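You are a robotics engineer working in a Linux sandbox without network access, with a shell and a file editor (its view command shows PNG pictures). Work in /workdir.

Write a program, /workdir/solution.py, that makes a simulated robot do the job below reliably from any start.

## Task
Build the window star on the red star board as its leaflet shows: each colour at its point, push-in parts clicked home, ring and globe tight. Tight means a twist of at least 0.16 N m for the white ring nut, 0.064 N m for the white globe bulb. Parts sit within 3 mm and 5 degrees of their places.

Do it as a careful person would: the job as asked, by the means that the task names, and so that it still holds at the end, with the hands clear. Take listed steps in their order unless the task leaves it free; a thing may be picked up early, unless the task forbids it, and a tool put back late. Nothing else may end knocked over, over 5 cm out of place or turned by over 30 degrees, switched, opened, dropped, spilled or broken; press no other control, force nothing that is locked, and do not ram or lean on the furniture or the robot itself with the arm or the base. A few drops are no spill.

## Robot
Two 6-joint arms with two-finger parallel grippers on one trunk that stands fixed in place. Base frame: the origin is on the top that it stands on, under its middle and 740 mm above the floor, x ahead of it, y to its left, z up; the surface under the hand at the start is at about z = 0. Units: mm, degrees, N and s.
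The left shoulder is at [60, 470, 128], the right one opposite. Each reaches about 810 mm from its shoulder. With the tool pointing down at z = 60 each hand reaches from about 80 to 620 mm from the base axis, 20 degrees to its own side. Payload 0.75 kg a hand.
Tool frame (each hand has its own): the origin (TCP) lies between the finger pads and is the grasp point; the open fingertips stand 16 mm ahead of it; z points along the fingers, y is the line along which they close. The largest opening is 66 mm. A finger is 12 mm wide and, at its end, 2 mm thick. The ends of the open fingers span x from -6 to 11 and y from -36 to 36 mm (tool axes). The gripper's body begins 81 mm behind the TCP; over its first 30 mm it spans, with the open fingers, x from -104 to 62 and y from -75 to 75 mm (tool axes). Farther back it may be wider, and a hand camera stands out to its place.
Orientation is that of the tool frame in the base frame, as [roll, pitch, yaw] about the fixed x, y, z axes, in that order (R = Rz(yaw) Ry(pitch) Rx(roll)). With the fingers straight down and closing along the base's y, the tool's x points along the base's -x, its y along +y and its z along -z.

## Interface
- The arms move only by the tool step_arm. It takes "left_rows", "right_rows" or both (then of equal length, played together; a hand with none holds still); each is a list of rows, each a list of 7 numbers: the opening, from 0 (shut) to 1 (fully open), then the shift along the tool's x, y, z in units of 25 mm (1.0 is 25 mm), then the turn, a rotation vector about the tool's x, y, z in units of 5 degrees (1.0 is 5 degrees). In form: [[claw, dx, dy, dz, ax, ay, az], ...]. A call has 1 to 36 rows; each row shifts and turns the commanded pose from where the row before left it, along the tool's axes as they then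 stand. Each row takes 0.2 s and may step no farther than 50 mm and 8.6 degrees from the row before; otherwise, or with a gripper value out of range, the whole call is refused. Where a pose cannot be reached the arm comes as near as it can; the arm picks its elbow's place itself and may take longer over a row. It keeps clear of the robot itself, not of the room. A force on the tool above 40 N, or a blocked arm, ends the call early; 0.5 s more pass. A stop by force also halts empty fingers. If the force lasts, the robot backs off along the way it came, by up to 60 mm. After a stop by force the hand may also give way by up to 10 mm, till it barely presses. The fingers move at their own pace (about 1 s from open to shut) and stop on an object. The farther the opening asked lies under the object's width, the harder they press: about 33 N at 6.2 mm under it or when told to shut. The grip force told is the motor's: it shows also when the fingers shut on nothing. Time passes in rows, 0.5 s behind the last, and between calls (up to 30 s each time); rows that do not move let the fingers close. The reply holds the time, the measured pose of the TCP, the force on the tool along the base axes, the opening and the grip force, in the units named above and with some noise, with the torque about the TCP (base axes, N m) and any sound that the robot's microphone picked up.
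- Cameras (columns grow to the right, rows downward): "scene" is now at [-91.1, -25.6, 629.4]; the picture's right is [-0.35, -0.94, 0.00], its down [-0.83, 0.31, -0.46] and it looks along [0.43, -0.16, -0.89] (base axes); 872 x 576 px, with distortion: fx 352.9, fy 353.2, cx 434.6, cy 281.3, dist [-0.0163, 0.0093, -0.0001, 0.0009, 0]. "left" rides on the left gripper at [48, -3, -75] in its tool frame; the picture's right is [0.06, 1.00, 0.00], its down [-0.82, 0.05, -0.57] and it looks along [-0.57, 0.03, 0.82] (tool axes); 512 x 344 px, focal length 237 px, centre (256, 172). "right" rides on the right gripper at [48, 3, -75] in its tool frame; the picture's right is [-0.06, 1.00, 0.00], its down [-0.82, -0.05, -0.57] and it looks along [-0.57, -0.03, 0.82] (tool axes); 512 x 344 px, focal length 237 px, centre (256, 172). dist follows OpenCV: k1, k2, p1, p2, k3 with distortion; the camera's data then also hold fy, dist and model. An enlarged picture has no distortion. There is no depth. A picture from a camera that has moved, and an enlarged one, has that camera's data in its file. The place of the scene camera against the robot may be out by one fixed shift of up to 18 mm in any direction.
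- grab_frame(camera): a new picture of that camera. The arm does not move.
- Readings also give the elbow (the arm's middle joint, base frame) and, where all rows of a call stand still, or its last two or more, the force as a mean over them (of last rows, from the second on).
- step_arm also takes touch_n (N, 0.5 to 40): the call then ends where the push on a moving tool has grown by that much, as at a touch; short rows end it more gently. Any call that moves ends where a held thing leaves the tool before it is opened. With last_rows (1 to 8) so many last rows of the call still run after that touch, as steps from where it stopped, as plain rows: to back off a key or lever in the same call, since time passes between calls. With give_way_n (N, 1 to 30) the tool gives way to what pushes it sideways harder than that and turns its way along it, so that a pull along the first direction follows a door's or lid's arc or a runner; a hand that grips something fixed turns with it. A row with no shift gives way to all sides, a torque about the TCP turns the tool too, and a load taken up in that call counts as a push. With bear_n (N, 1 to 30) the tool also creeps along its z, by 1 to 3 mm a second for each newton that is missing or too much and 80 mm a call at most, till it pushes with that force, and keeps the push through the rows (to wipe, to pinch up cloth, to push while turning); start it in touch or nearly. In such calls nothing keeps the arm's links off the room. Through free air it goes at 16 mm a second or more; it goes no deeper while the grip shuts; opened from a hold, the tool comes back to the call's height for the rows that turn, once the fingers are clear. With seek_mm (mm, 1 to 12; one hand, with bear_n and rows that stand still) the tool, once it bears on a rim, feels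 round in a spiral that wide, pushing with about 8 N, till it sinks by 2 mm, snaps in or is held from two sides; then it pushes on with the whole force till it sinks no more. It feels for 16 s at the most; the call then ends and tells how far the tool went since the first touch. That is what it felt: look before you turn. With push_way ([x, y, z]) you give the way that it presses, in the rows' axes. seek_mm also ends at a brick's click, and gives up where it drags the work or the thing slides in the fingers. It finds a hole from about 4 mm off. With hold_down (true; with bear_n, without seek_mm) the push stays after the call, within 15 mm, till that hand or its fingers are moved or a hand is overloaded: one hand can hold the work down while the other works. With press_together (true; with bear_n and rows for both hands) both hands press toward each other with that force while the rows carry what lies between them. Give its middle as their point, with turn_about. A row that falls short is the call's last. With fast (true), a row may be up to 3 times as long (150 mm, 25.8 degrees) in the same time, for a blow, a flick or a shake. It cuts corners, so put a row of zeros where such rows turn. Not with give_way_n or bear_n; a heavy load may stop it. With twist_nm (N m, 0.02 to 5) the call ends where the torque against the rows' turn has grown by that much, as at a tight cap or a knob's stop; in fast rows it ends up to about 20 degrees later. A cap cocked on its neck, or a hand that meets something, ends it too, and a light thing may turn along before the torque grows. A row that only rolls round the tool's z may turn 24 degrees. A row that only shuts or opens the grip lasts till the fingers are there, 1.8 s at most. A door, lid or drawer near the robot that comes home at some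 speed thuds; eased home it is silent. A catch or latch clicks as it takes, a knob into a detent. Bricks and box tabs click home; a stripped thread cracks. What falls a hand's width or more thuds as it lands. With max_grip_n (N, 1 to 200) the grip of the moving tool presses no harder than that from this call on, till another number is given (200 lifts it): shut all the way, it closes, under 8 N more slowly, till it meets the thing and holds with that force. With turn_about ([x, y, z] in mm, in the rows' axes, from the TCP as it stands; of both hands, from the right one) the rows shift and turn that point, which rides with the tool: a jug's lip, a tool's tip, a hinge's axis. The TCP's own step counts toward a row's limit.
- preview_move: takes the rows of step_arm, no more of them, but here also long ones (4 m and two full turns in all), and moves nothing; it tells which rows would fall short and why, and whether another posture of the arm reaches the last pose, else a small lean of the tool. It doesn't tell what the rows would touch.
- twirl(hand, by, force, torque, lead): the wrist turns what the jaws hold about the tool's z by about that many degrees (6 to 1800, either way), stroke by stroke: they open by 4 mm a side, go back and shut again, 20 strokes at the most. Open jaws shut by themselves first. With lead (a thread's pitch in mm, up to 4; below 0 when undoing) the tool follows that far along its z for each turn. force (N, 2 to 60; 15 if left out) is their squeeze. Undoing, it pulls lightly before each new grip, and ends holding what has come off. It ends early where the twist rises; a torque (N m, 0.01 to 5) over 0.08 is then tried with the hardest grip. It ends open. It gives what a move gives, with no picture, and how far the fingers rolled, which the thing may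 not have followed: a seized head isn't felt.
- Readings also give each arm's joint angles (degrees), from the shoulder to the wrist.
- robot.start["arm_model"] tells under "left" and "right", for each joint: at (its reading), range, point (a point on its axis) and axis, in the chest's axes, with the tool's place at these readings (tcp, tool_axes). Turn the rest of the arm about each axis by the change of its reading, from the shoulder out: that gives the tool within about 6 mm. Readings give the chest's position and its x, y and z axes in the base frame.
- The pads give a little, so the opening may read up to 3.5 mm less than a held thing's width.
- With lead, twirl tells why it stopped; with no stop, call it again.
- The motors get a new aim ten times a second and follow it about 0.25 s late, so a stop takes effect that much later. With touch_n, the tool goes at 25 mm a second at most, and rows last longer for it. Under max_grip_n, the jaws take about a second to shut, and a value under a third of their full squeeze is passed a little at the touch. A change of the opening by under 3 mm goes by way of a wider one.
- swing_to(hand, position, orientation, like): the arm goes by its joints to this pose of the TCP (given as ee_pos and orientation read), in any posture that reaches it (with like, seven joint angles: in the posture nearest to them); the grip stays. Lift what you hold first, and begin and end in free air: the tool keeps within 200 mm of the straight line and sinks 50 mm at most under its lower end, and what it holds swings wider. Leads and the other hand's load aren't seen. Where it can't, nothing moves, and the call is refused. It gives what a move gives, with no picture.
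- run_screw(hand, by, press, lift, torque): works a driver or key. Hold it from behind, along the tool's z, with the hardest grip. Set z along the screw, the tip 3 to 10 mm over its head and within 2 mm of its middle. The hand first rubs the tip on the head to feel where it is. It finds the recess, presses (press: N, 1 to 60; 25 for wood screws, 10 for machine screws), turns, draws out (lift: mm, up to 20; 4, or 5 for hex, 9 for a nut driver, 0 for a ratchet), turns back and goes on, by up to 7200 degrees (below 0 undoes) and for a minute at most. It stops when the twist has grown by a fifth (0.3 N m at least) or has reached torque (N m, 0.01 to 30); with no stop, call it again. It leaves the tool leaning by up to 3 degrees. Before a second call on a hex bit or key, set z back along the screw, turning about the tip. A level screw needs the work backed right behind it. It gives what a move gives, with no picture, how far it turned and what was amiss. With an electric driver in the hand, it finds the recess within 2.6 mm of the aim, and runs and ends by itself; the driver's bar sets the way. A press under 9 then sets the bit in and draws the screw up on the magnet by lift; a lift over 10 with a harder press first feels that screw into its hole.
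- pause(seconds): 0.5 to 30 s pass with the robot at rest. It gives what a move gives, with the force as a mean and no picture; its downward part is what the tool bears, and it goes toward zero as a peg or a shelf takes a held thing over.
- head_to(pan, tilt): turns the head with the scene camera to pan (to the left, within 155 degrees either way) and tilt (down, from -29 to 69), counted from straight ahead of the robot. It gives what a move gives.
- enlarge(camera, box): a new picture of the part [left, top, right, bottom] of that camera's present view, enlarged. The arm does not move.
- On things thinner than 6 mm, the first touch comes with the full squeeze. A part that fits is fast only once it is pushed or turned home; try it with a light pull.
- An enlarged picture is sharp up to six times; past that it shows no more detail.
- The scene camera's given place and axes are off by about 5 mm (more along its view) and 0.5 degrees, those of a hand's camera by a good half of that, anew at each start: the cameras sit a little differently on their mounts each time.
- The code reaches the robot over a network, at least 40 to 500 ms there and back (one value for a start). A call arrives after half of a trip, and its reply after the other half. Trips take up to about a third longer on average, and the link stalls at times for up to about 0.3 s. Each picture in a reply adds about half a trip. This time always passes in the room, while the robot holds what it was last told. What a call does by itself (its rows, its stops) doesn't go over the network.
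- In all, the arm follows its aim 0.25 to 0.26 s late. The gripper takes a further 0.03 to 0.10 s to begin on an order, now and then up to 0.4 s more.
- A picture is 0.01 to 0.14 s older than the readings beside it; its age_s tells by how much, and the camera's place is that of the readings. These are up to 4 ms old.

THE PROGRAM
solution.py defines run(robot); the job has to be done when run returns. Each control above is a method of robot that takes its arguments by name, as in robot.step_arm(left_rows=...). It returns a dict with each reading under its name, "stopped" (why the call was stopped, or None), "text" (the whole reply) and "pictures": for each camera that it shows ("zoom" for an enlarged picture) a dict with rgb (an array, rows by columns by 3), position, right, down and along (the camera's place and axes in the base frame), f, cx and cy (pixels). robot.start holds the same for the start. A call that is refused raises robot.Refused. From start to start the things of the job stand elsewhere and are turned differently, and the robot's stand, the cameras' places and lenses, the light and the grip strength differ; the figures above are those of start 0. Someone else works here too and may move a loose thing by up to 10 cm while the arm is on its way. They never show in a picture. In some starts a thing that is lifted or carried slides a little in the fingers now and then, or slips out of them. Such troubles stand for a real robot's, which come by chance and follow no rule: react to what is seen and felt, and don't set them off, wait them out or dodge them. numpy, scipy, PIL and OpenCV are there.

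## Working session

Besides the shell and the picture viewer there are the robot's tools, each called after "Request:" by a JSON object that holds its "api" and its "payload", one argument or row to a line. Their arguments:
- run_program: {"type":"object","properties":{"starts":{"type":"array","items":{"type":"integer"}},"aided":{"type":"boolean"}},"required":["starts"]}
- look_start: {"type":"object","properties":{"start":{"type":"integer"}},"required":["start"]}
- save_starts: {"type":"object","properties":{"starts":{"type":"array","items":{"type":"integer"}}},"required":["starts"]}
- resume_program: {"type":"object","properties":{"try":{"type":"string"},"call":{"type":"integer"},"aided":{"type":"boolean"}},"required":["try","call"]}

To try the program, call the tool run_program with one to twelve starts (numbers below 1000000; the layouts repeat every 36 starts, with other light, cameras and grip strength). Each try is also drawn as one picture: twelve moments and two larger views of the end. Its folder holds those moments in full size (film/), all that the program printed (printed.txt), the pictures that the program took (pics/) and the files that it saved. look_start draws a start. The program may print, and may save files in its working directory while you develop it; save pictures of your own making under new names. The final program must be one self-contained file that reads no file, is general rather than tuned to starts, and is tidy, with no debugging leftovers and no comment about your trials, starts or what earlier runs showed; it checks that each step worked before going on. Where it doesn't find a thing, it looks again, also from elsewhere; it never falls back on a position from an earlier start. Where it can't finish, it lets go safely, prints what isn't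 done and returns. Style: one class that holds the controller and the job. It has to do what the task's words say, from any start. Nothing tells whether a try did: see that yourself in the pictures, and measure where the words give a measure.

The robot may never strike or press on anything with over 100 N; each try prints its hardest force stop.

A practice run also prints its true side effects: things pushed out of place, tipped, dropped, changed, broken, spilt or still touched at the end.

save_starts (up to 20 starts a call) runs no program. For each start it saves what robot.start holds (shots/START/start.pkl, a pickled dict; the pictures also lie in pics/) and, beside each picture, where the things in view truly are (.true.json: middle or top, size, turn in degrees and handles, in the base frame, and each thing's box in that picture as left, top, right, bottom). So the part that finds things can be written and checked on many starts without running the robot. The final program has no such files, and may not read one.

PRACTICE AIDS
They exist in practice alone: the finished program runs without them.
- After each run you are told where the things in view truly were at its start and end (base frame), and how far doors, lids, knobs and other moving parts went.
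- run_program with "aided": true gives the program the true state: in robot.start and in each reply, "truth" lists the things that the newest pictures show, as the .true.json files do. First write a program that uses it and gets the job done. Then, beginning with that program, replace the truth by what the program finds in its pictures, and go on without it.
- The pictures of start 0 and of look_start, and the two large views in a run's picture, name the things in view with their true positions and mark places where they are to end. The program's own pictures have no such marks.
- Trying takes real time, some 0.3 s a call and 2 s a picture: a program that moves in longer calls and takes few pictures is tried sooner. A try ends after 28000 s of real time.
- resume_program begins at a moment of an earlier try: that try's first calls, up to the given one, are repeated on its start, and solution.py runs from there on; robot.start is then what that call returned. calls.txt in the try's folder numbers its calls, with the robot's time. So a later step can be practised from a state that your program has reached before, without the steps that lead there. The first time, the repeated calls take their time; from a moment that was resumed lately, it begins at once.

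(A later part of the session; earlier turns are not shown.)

View /workdir/tmp/a.png

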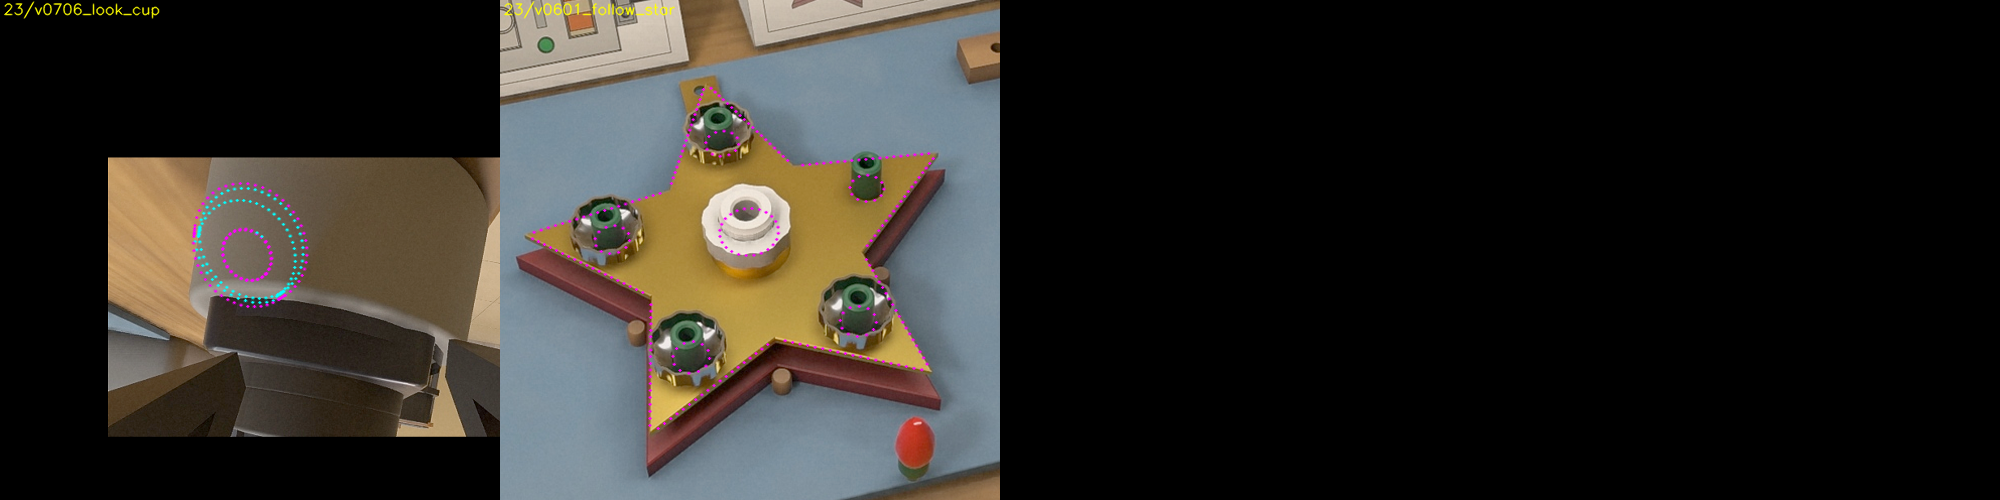

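```bash
cd /workdir && cat mk.sh && wc -l src/*.py
```

```text
#!/bin/bash
cd /workdir; cat src/*.py exp/devtail.py > star.py; if [ -n "$1" ]; then cat star.py "$@" > solution.py; fi
   233 src/a_head.py
   114 src/b_shapes.py
   177 src/c_kit.py
   230 src/d_fit.py
   283 src/f_plan.py
   249 src/fb_find.py
   382 src/g_control.py
   423 src/h_job.py
  2091 total
```

```bash
cd /workdir && cat src/a_head.py src/b_shapes.py src/c_kit.py
```

```text
"""Builds the window star on the red star board.

The head camera finds the board and the parts. Each arm is then calibrated against the board with
its hand camera. Every part is looked at before it is gripped, measured in the fingers, set on its
place and looked at again. Lengths are in mm, angles in degrees, poses are 4 x 4 matrices.
"""
import itertools
import math
import re
from collections import Counter

import cv2
import numpy as np
from scipy.ndimage import gaussian_filter1d

cv2.setNumThreads(1)

X, Y, Z = np.eye(3)

# ---------------------------------------------------------------- poses


def unit(vector):
    vector = np.asarray(vector, float)
    return vector / (np.linalg.norm(vector, axis=-1, keepdims=True) + 1e-12)


def turn(vector):
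    """The rotation matrix of a rotation vector."""
    return cv2.Rodrigues(np.radians(np.asarray(vector, float)))[0]


def turn_of(rotation):
    """The rotation vector of a rotation matrix."""
    return np.degrees(cv2.Rodrigues(np.ascontiguousarray(rotation[:3, :3]))[0].ravel())


def pose_of(position=(0, 0, 0), rotation=np.eye(3)):
    pose = np.eye(4)
    pose[:3, :3], pose[:3, 3] = rotation, position
    return pose


def inverse(pose):
    return pose_of(-pose[:3, :3].T @ pose[:3, 3], pose[:3, :3].T)


def carry(pose, points):
    return np.asarray(points, float) @ pose[:3, :3].T + pose[:3, 3]


def shifted(pose, shift):
    return pose_of(pose[:3, 3] + shift, pose[:3, :3])


def moved(pose, step):
    """The pose shifted by step[:3] and turned about its own origin by step[3:], in outer axes."""
    return pose_of(pose[:3, 3] + step[:3], turn(step[3:]) @ pose[:3, :3])


def step_between(start, end):
    return np.r_[end[:3, 3] - start[:3, 3], turn_of(end[:3, :3] @ start[:3, :3].T)]


def angle_between(first, second):
    return math.degrees(math.acos(np.clip(unit(first) @ unit(second), -1, 1)))


def lean(first, second):
    """The smallest rotation that takes one direction to another."""
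    axis = np.cross(first, second)
    if np.linalg.norm(axis) < 1e-9:
        axis = np.cross(first, X if abs(first[0]) < 0.9 else Y)
    return turn(unit(axis) * angle_between(first, second))


def axis_pose(centre, axis):
    """A pose with its z along this axis and its y level."""
    return pose_of(centre, turn(Z * bearing(axis)) @ turn(Y * angle_between(Z, axis)))


def heading(degrees):
    return np.array([math.cos(math.radians(degrees)), math.sin(math.radians(degrees)), 0.0])


def bearing(vector):
    return math.degrees(math.atan2(vector[1], vector[0]))


def wrapped(degrees, period=360):
    return (degrees + period / 2) % period - period / 2


# ---------------------------------------------------------------- arms

SIDE = {"right": 1, "left": -1}
DOWN = np.diag([-1.0, 1.0, -1.0])
FULL_OPENING = 66.0
CAMERA_MOUNT = np.array([47.6, 2.8, -75.5])
# The fingers touch at their tips first. Gripped there at this tilt, a part's axis points at the camera.
PINCH = np.array([3.7, 0.0, 13.0])
CAMERA_TILT = -26.0
# A joint rests short of its aim by its slack, give or take its friction.
USUAL_SLACK = np.array([0.0, -0.7, 0.2, 0.2, -0.4, 0.0])
FRICTION = np.array([0.23, 0.7, 0.38, 0.0, 0.0, 0.1])
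# The torque, in N m, that the shoulder, the elbow and the last joint read when they turn freely.
SHOULDER_DRAG, ELBOW_DRAG, WRIST_DRAG = 0.84, 0.78, 0.15
# N m for each degree that a joint stands off its aim.
STIFFNESS = np.array([0.75, 3.0, 3.0, 0.18, 0.65, 0.18])
# Six joint offsets, three sags, the shift of the arm's base, the shift and the turn of its camera.
ERROR_DOUBT = np.array([1, 0.4, 0.4, 2, 2, 3, 0.5, 0.5, 0.5, 12, 12, 3, 3, 3, 3, 0.3, 0.3, 0.3])


def arm_geometry(start, hand):
    """Link lengths and joint ranges, taken from the robot's own model."""
    model = start["arm_model"][hand]
    points = np.array(model["point"]) + np.round(start["chest position"])
    shoulder, elbow, wrist = points[1], points[3], points[5]
    outward = heading(SIDE[hand] * model["at"][0])
    upper = elbow - shoulder
    return {
        "side": SIDE[hand],
        "shoulder": shoulder,
        "upper": np.linalg.norm(upper),
        "crook": math.degrees(math.atan2(upper @ outward, upper[2])) - model["at"][1],
        "fore": np.linalg.norm(wrist - elbow),
        "hand": np.linalg.norm(np.array(model["tcp"]) - model["point"][5]),
        "range": np.delete(np.array(model["range"]), 2, axis=0),
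    }


def forward(arm, joints):
    """The tool's pose at these joint angles."""
    waist = turn(Z * arm["side"] * joints[0])
    elbow = arm["shoulder"] + waist @ turn(Y * (joints[1] + arm["crook"])) @ Z * arm["upper"]
    fore = waist @ turn(Y * (joints[1] + joints[2]))
    tool = fore @ turn(Z * arm["side"] * joints[3]) @ turn(Y * joints[4]) @ turn(Z * arm["side"] * joints[5])
    return pose_of(elbow + fore[:, 2] * arm["fore"] + tool[:, 2] * arm["hand"], tool)


def backward(arm, tool):
    """The joint angles, elbow up, for a pose of the tool; None beyond the arm's length."""
    wrist = tool[:3, 3] - tool[:3, 2] * arm["hand"] - arm["shoulder"]
    out, upper, fore = math.hypot(wrist[0], wrist[1]), arm["upper"], arm["fore"]
    cosine = (out ** 2 + wrist[2] ** 2 - upper ** 2 - fore ** 2) / (2 * upper * fore)
    if abs(cosine) >= 1:
        return None
    bend = math.acos(cosine)
    rise = math.atan2(out, wrist[2]) - math.atan2(fore * math.sin(bend), upper + fore * cosine)
    waist = bearing(wrist)
    rest = (turn(Z * waist) @ turn(Y * math.degrees(rise + bend))).T @ tool[:3, :3]
    return np.array([
        arm["side"] * waist,
        math.degrees(rise) - arm["crook"],
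        math.degrees(bend) + arm["crook"],
        arm["side"] * bearing(rest[:, 2]),
        math.degrees(math.acos(np.clip(rest[2, 2], -1, 1))),
        arm["side"] * math.degrees(math.atan2(rest[2, 1], -rest[2, 0])),
    ])


def new_arm(start, hand):
    """An arm with its calibration (`errors`), its last reading and the pose that it was last told (`aim`)."""
    arm, read = arm_geometry(start, hand), read_pose(start, hand)
    camera = picture_pose(start["pictures"][hand])
    mount = pose_of(CAMERA_MOUNT * [1, SIDE[hand], 1], read[:3, :3].T @ camera[:3, :3])
    arm.update(read=read, mount=mount, camera_shift=(camera - read @ mount)[:3, 3], errors=np.zeros(len(ERROR_DOUBT)),
               picture=start["pictures"][hand], sightings=[], wall=-math.inf, slack=USUAL_SLACK.copy(), lead=np.zeros(6),
               opening=FULL_OPENING, part=None, hold=None, held=None)
    arm["aim"] = forward(arm, backward(arm, read) + USUAL_SLACK)
    return arm


def read_pose(reading, hand):
    roll, pitch, yaw = reading[f"{hand}_orientation"]
    return pose_of(reading[f"{hand}_ee_pos"], turn(Z * yaw) @ turn(Y * pitch) @ turn(X * roll))


def joint_errors(joints, errors):
    """What the joints truly stand beyond their readings: fixed offsets and sag under the arm's weight."""
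    upper, fore, hand = np.sin(np.radians([joints[1], joints[1] + joints[2], joints[1] + joints[2] + joints[4]]))
    return errors[:6] + [0, errors[6] * upper, errors[7] * (fore - 1), 0, errors[8] * hand, 0]


def tool_at(arm, joints, errors=None):
    """Where the tool truly is when the joints read so."""
    errors = arm["errors"] if errors is None else errors
    return shifted(forward(arm, joints + joint_errors(joints, errors)), errors[9:12])


def joints_for(arm, tool):
    """What the joints read when the tool truly is there; None out of reach."""
    joints = backward(arm, shifted(tool, -arm["errors"][9:12]))
    if joints is None:
        return None
    return joints - joint_errors(joints - arm["errors"][:6], arm["errors"])


def levers(arm, joints, point):
    """The torque, in N m, that each joint takes for one newton along each axis at a point of the tool."""
    moves = np.array([carry(forward(arm, joints + step), point) for step in 0.1 * np.eye(6)]) - carry(forward(arm, joints), point)
    return np.degrees(moves * 10) / 1000


def give(arm, joints):
    """How far each joint is aimed ahead for one newton of push straight down."""
    return levers(arm, joints, 0 * X) @ -Z / STIFFNESS


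def true_mount(arm, errors=None):
    return moved(arm["mount"], (arm["errors"] if errors is None else errors)[12:])


def calibrate(arm):
    """Fits the arm's errors to all that its camera has seen of the board and of its own fingers."""
    def miss(sighting, errors):
        seen = true_mount(arm, errors) @ sighting["seen"]
        if sighting["joints"] is not None:
            seen = tool_at(arm, sighting["joints"], errors) @ seen
        return step_between(sighting["target"], seen)

    errors = arm["errors"]
    stiffness, pull = np.diag(ERROR_DOUBT ** -2), -errors * ERROR_DOUBT ** -2
    for sighting in arm["sightings"]:
        now = miss(sighting, errors)
        if "jacobian" not in sighting or len(arm["sightings"]) < 12:
            sighting["jacobian"] = np.array([(miss(sighting, errors + step) - now) * 10
                                             for step in 0.1 * np.eye(len(errors))]).T
        weighted = sighting["jacobian"].T @ sighting["weight"]
        stiffness, pull = stiffness + weighted @ sighting["jacobian"], pull - weighted @ now
    arm["errors"] = errors + np.linalg.solve(stiffness, pull)


# ---------------------------------------------------------------- shapes


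def lathe(profile, paint, centre, grooves=(), spacing=2.0):
    """A solid of revolution about z.

    profile runs anticlockwise round its cross-section as (radius, height); paint lists
    (up to this height, colour), grooves the (radius, height) of lines round it. The shape's
    origin lies at the height `centre`.
    """
    corners = np.array(profile, float) - [0, centre]
    sides = np.roll(corners, -1, axis=0) - corners
    normals = unit(np.c_[sides[:, 1], -sides[:, 0]])
    flanks, rims, bends = [], [], []
    for index, (corner, side, normal) in enumerate(zip(corners, sides, normals)):
        count = max(1, round(np.linalg.norm(side) / spacing))
        if abs(normal[0]) > 0.05 and corner[0] + side[0] / 2 > 0:
            flanks += [[*(corner + side * (k + 0.5) / count), *normal] for k in range(count)]
        if corner[0] > 1:
            count = int(np.clip(math.tau * corner[0] / spacing, 16, 48))
            (rims if normal @ normals[index - 1] < 0.8 else bends).extend(
                [*corner, *unit(normal + normals[index - 1]), math.tau * k / count, *normal, *normals[index - 1]]
                for k in range(count))
    rims += [[radius, height - centre, 1, 0, math.tau * k / 16, 1, 0, 1, 0] for radius, height in grooves for k in range(16)]
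    section = np.zeros((640, 320), np.uint8)
    both_halves = [np.round((corners * [way, 1] + [32, 64]) * 5).astype(np.int32) for way in (1, -1)]
    for half in both_halves:
        cv2.fillPoly(section, [half], 1)
    low, high, balls = corners[:, 1].min(), corners[:, 1].max(), []
    levels = np.linspace(low, high, math.ceil((high - low) / 8) + 1)
    for bottom, top in zip(levels, levels[1:]):
        slab = section[round((bottom + 64.3) * 5):round((top + 63.7) * 5)]
        radius, middle = np.flatnonzero(slab.any(axis=0))[-1] / 5 - 32, (bottom + top) / 2
        count = 1 if radius < 5 else math.ceil(radius)
        balls += [(*(heading(360 * k / count) * max(radius - 4.5, 0) + Z * middle), min(radius + 0.5, 5.2))
                  for k in range(count)]
    return {
        "balls": np.array(balls),
        "hull": np.array([heading(angle) * radius + Z * height for angle in range(0, 360, 30)
                          for radius, height in cv2.convexHull(corners.astype(np.float32))[:, 0]]),
        "flanks": np.array(flanks),
        "rims": np.array(rims)[:, :5],
        "bends": np.reshape(bends, (-1, 9)),
        "section": cv2.erode(section, np.ones((3, 3)))[:, 160:].astype(bool),
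        "paint": [(top - centre, colour) for top, colour in paint],
        "low": low,
        "high": high,
        "radius": corners[:, 0].max(),
    }


def lathe_outline(shape, eye):
    """The edges of a solid of revolution that an eye sees: points, tangents, normals, colours."""
    radius, height, out, up = shape["flanks"].T
    cosine = (out * radius - up * (eye[2] - height)) / (out * max(math.hypot(eye[0], eye[1]), 1e-6))
    grazed = np.abs(cosine) < 0.98
    flanks, spread = shape["flanks"][grazed], np.arccos(cosine[grazed])
    towards = math.atan2(eye[1], eye[0])
    bends = shape["bends"]
    sight = np.c_[eye[0] * np.cos(bends[:, 4]) + eye[1] * np.sin(bends[:, 4]) - bends[:, 0], eye[2] - bends[:, 1]]
    bends = bends[(sight * bends[:, 5:7]).sum(axis=1) * (sight * bends[:, 7:]).sum(axis=1) < 0, :5]
    radius, height, out, up, angle = np.r_[np.c_[flanks, towards + spread], np.c_[flanks, towards - spread],
                                           shape["rims"], bends].T
    radial = np.c_[np.cos(angle), np.sin(angle), 0 * angle]
    points = radial * radius[:, None] + Z * height[:, None]
    normals = radial * out[:, None] + Z * up[:, None]
    rays = unit(eye - points)
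    tangents = np.cross(Z, radial)
    tangents[:2 * len(flanks)] = np.cross(normals, rays)[:2 * len(flanks)]
    steps = np.r_[0.6:6:0.6, 6:60:1.5]
    probes = (points + 0.25 * normals)[:, None] + rays[:, None] * np.r_[steps, -steps][None, :, None]
    solid = shape["section"][np.clip((probes[..., 2] + 64) * 5 + 0.5, 0, 639).astype(int),
                             np.clip(np.hypot(probes[..., 0], probes[..., 1]) * 5 + 0.5, 0, 159).astype(int)]
    seen = ~solid[:, :len(steps)].any(axis=1)
    tops, names = zip(*shape["paint"])
    colours = np.array(names, "U8")[np.minimum(np.searchsorted(tops, height), len(tops) - 1)]
    colours[solid[:, len(steps):].any(axis=1)] = "inner"
    return points[seen], tangents[seen], normals[seen], colours[seen]


def border(corners, height, colour, spacing, margin=5.0):
    """Edge samples round a level polygon whose corners run anticlockwise."""
    corners = np.c_[np.array(corners, float)[:, :2], np.full(len(corners), height)]
    samples = []
    for start, end in zip(corners, np.roll(corners, -1, axis=0)):
        length, along = np.linalg.norm(end - start), unit(end - start)
        for distance in np.linspace(margin, length - margin, max(2, int(length / spacing))):
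            samples.append((start + along * distance, along, np.cross(along, Z), colour))
    return samples


def ring(centre, radius, colour, count, outward=1):
    """Edge samples round a level circle; the colour lies against the outward direction."""
    rays = [heading(360 * k / count) for k in range(count)]
    return [(centre + ray * radius, np.cross(Z, ray), ray * outward, colour) for ray in rays]


def drawing(samples):
    """A shape given by fixed edge samples."""
    return {"edges": tuple(np.array(column) for column in zip(*samples))}


def outline(shape, eye):
    return shape["edges"] if "edges" in shape else lathe_outline(shape, eye)


def star_corners(outer, inner):
    return [heading(36 * k) * (inner if k % 2 else outer) for k in range(10)]


def box_corners(left, right, near, far):
    return [(near, right), (far, right), (far, left), (near, left)]


# ---------------------------------------------------------------- the kit
# The board's frame has its origin on the table under the centre pin and its x towards the hanger.

MAT_TOP = 11.0
BOARD_TOP = 23.0
STAR_TOP = 40.0
MAT = box_corners(430, -450, -135.5, 161)
PINS = [heading(72 * k) * 72 for k in range(5)]
BOARD = drawing(border(star_corners(125, 62), BOARD_TOP, "board", 4))
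BOARD_AND_MAT = drawing(border(star_corners(125, 62), BOARD_TOP, "board", 4) + border(MAT, MAT_TOP, "mat", 12))
TILTS = (0, 180, *(way * tilt for tilt in (15, 25, 35, 45, 55, 62, 70, 90, 110, 125, 135, 145, 155, 165) for way in (1, -1)))
TOP_TILTS = tuple(tilt for tilt in TILTS if abs(tilt) <= 110)
BULB_COLOURS = ("yellow", "red", "blue", "orange", "purple")


def arc(radius, height, first, last, count):
    return [(radius * math.cos(a), height + radius * math.sin(a)) for a in np.radians(np.linspace(first, last, count))]


def gold_star():
    """Its origin lies in the middle of its underside."""
    edges = border(star_corners(118, 58), 3, "gold", 4) + ring(Z * 16, 15, "any", 24, -1)
    for pin in PINS:
        edges += ring(pin + Z * 3, 9, "any", 12, -1)
    plate = [(*(point * share - Z * 1.5), 2.5) for point, *_ in border(star_corners(115, 56), 3, "gold", 12, 0)
             for share in ([1, 1, 1], [0.6, 0.6, 1])]
    collar = [(*(heading(30 * k) * 15 + Z * 10), 6.5) for k in range(12)]
    return {**drawing(edges), "balls": np.array(plate + collar), "hull": np.array(star_corners(60, 50)),
            "low": 0.0, "high": 16.0, "radius": 118.0}


SHAPES = {
    "star": gold_star(),
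    "sleeve": lathe([(5.2, 0), (11, 0), (11, 14), (8, 14), (8, 38.7), (6.7, 40), (5.2, 40), (4.1, 38.9), (4.1, 26),
                     (0, 26), (0, 13), (4.1, 13), (4.1, 1.1)], [(40, "green")], 20),
    "holder": lathe([(7.9, 0), (18.9, 0), (18.9, 14), (13.9, 14), (13.9, 48.5), (12.5, 50), (7.9, 50), (6.7, 48.8),
                     (6.7, 31), (0, 31), (0, 15), (6.7, 15), (6.7, 1.2)], [(50, "white")], 25),
    "nut": lathe([(14.4, 0), (22, 0), (22, 12), (14.4, 12)], [(12, "white")], 6),
    "globe": lathe([(0, 0), (3.3, 0), (5.9, 3), (5.9, 17), (7.4, 20), *arc(20.1, 40.1, -60, 90, 21)],
                   [(20.5, "any"), (60, "white")], 30, [(5.9, height) for height in (5.8, 8.6, 11.4, 14.2, 16.9)]),
    "cup": lathe([(8.7, 0), (16, 0), (18.4, 3.5), (18.4, 14), (17, 14), (17, 4), (8.7, 1.2)], [(14, "any")], 7),
    "fuse": lathe([(0, 0), (3.2, 0), (3.2, 6), (2.9, 6), (2.9, 26), (3.2, 26), (3.2, 32), (0, 32)], [(32, "glass")], 16),
    **{colour: lathe([(0, 0), (2.4, 0), (3.4, 1), (3.4, 12), (7.3, 12), (7.3, 22), (6.9, 22), (8.5, 26), (9.4, 30),
                      (9.5, 34), (8.8, 39), (7.3, 44), (5.0, 49), (2.2, 54), (0, 54)], [(22.5, "green"), (54, colour)], 27)
       for colour in BULB_COLOURS},
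}


def holding(width, opening, height, rise=0, pinch=PINCH, blind=(0, 0), tilts=TILTS, roll=0):
    """How a part is held: its width between the fingers, their opening before that, the height on the
    part where they pinch and its rise for a grip from the side, the point on the tool that pinches, and
    how near to the part's axis the camera should not look, with the cost of doing so."""
    def grip(tilt, spin):
        rotation = turn(Z * spin) @ turn(Y * -tilt) @ DOWN @ turn(Z * roll)
        return pose_of(Z * (height + rise * math.sin(math.radians(min(abs(tilt), 90))) ** 2) - rotation @ pinch, rotation)

    return {"width": width, "opening": opening, "height": height, "pinch": np.array(pinch, float), "blind": blind,
            "grips": {tilt: [(spin, grip(tilt, spin)) for spin in range(0, 360, 12)] for tilt in tilts}}


HOLDS = {
    "fuse": holding(6.4, 22, 0, pinch=(2.8, 0, 13), tilts=(90, -90, 70, -70, 110, -110)),
    "holder": holding(28, 44, -5.5, 8, blind=(20, 4), tilts=TOP_TILTS),
    "sleeve": holding(16, 32, 1.5, 4, blind=(20, 4), tilts=TOP_TILTS),
    "star": holding(42, 58, 10),
    "nut": holding(44, 60, -1, pinch=(1, 0, 13)),
    "cup": holding(37, 52, 1),
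    "globe": holding(40, 56, 10, pinch=(1, 0, 10), blind=(50, 15)),
    **dict.fromkeys(BULB_COLOURS, holding(15, 34, -5.8, -2, blind=(35, 4))),
}
# Holds that will only do for taking a part out of a tight corner.
BY_THE_ENDS = {"tilts": (90, -90), "roll": 90}
SPARE_HOLDS = {
    "fuse": [holding(32, 46, 0, pinch=(6.5, 0, 13), **BY_THE_ENDS),
             *(holding(6.4, 22, end, pinch=(3.7, 3, 13), tilts=(90, -90)) for end in (10, -10))],
    "holder": [holding(38, 52, -18), holding(28, 42, 14, tilts=TOP_TILTS), holding(50, 66, 0, pinch=(3.7, 0, 9), **BY_THE_ENDS)],
    "sleeve": [holding(22, 36, -13), holding(16, 30, 12, tilts=TOP_TILTS), holding(40, 56, 0, pinch=(3.7, 0, 10), **BY_THE_ENDS)],
    "globe": [holding(40, 54, 10, pinch=(1, 0, 10))],
    **dict.fromkeys(BULB_COLOURS, [holding(19, 33, 5), holding(54, 66, 0, pinch=(3.7, 0, 11), **BY_THE_ENDS)]),
}


def mouth(*rings):
    """The top of a sleeve or of the holder, as circles of (radius, depth)."""
    return drawing([edge for radius, depth in rings for edge in ring(-Z * depth, radius, "any", 28)])


def step(kind, poses, entry, force, socket=None, twist=None, thread=0):
    """A place on the board: the part's poses there, how far it slides in, the push that this may take,
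    the mouth that it goes into or over with its position, the twist that makes it tight and the length
    of its thread."""
    return {"kind": kind, "poses": poses, "entry": entry, "force": force, "socket": socket, "twist": twist, "thread": thread}


SLEEVE_MOUTHS = [(mouth((6.7, 0), (5.2, 0), (4.1, 1.1)), pin + Z * 63) for pin in PINS]
HOLDER_MOUTH = (mouth((12.5, 0), (7.9, 0), (6.7, 1.2)), Z * 73)
LIGHT, FIRM = 5, 23
PITCH = 2.0
STAR_STEP = step("star", [pose_of(Z * 37)], 36, LIGHT)
STEPS = [
    step("fuse", [axis_pose((-40, 0, 29.5), Y * way) for way in (1, -1)], 5, FIRM),
    step("holder", [pose_of(Z * 48)], 14, FIRM),
    *[step("sleeve", [pose_of(pin + Z * 43)], 12, FIRM) for pin in PINS],
    STAR_STEP,
    step("nut", [pose_of(Z * 65)], 14, LIGHT, HOLDER_MOUTH, 0.16, 6),
    *[step("cup", [pose_of(pin + Z * 48)], 22, LIGHT, socket) for pin, socket in zip(PINS, SLEEVE_MOUTHS)],
    *[step(colour, [pose_of(pin + Z * 78)], 12, FIRM, socket)
      for colour, pin, socket in zip(BULB_COLOURS, PINS, SLEEVE_MOUTHS)],
    step("globe", [pose_of(Z * 94)], 9, LIGHT, HOLDER_MOUTH, 0.064, 5),
]
# The places whose parts can be pushed on before the gold star covers them, and at the end.
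LAYERS = (STEPS[:7], STEPS[-6:])
NAMES = {"fuse": "glass fuse", "holder": "white lamp holder", "sleeve": "green lamp sleeve", "star": "gold star",
         "nut": "white ring nut", "cup": "silver reflector cup", "globe": "white globe bulb",
         **{colour: f"{colour} bulb" for colour in BULB_COLOURS}}
# Where the head camera looks for parts, and where a part may be put down for a new grip.
TILES = [*((x, y, 20) for y in (-410, -150, 110, 330) for x in (65, -165)), (240, -480, 20), (-350, -170, 20), (-350, 250, 20)]
SPOTS = [*((-195, y, 0) for y in (60, 0, 120, -60, -120, -180)), *((x, y, MAT_TOP) for y in (-210, -290, 290) for x in (30, -50))]
# The angles from the upright at which a part may be let go there, each with the angle at which it comes to rest.
SETTLES = {"star": {0: 0}, "nut": {0: 0}, "cup": {0: 0, 45: 0, 90: 90}, "fuse": {90: 90}, "holder": {0: 0, 98: 98},
           "sleeve": {0: 0, 96: 96}, "globe": {70: 70, 130: 70}, **{colour: {86: 86} for colour in BULB_COLOURS}}


def ramp(value, zero, one):
    return np.clip((value - zero) / (one - zero), 0, 1)


def colour_map(view, colour):
    """How much each pixel looks like a colour, from 0 to 1."""
    maps = view["maps"]
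    if "chroma" not in maps:
        logs = np.log(cv2.GaussianBlur(view["rgb"], (0, 0), 0.8) + 4)
        maps["chroma"] = logs[..., 0] - logs[..., 1], logs[..., 2] - logs[..., 1], np.exp(logs.max(axis=2))
    if colour not in maps:
        red, blue, light = maps["chroma"]
        maps[colour] = {
            "mat": lambda: ramp(blue - red, 0.02, 0.22) * ramp(abs(red + blue + 0.07), 0.3, 0.15) * ramp(light, 35, 80),
            "board": lambda: ramp(red + blue, 0.02, 0.25) * ramp(blue, 0.3, 0.15) * ramp(light, 30, 110),
            "gold": lambda: ramp(blue + 1.3 * red, -0.3, -0.6) * ramp(red, 0.05, 0.15) * ramp(light, 25, 70),
            "green": lambda: ramp(red + 0.5 * blue, -0.17, -0.35) * ramp(red, 0.22, 0.1) * ramp(blue, 0.12, 0.0),
            "white": lambda: ramp(red - blue, -0.12, 0.05) * ramp(red - blue, 0.75, 0.5) * ramp(light, 50, 75)
            * ramp(red + blue, 0.2, 0.08),
            "yellow": lambda: ramp(blue + 1.3 * red, -0.4, -0.9) * ramp(red, 0.1, 0.18) * ramp(red, 0.58, 0.48),
            "orange": lambda: ramp(red, 0.52, 0.68) * ramp(red, 1.2, 1.0) * ramp(blue, -0.5, -0.9),
            "red": lambda: ramp(red, 0.85, 1.2) * ramp(blue, -1.3, -1.0) * ramp(blue, 0.45, 0.25),
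            "blue": lambda: ramp(blue, 0.22, 0.45) * ramp(red, 0.2, 0.0),
            "silver": lambda: glints(view) * ramp(red - blue, -0.25, -0.1) * ramp(red - blue, 0.65, 0.45),
            "glass": lambda: ramp(faded(view, red - blue), 0.04, 0.2) * ramp(light, 45, 70) * ramp(abs(red + blue), 0.5, 0.3)
            * ramp(red - blue, -0.25, -0.15) * ramp(red, 0.46, 0.3),
            "purple": lambda: ramp(blue, 0.15, 0.4) * ramp(red, 0.05, 0.3),
        }[colour]().astype(np.float32)
    return maps[colour]


def glints(view):
    """Spots of a few mm that are paler than what lies round them, as on polished metal."""
    pale = np.log(cv2.GaussianBlur(view["rgb"], (0, 0), 0.7).min(axis=2) + 12)
    size = round(9 * scale_at(view, middle_of(view)))
    return ramp(cv2.morphologyEx(pale, cv2.MORPH_TOPHAT, np.ones((max(size, 3),) * 2)), 0.15, 0.55)


def faded(view, warmth):
    """How much greyer each pixel is than the wood round it."""
    size = 2 * round(9 * scale_at(view, middle_of(view))) + 3
    around = cv2.medianBlur(np.clip(warmth * 80 + 100, 0, 255).astype(np.uint8), min(size, 255)) / 80 - 1.25
    return np.maximum(around, 0.75) - warmth


def white_balance(rgb):
    """The channel gains that give the mat its usual colour; None where too little of it shows."""
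    red, green, blue = cv2.split(cv2.GaussianBlur(rgb, (0, 0), 1).astype(np.float32) + 4)
    mat = (blue > 1.15 * red) & (green > 1.05 * red) & (blue > green) & (blue < 1.45 * green) & (green > 40)
    if mat.sum() < 3000:
        return None
    return np.array([78, 96, 109]) / np.median(rgb[mat], axis=0)
```

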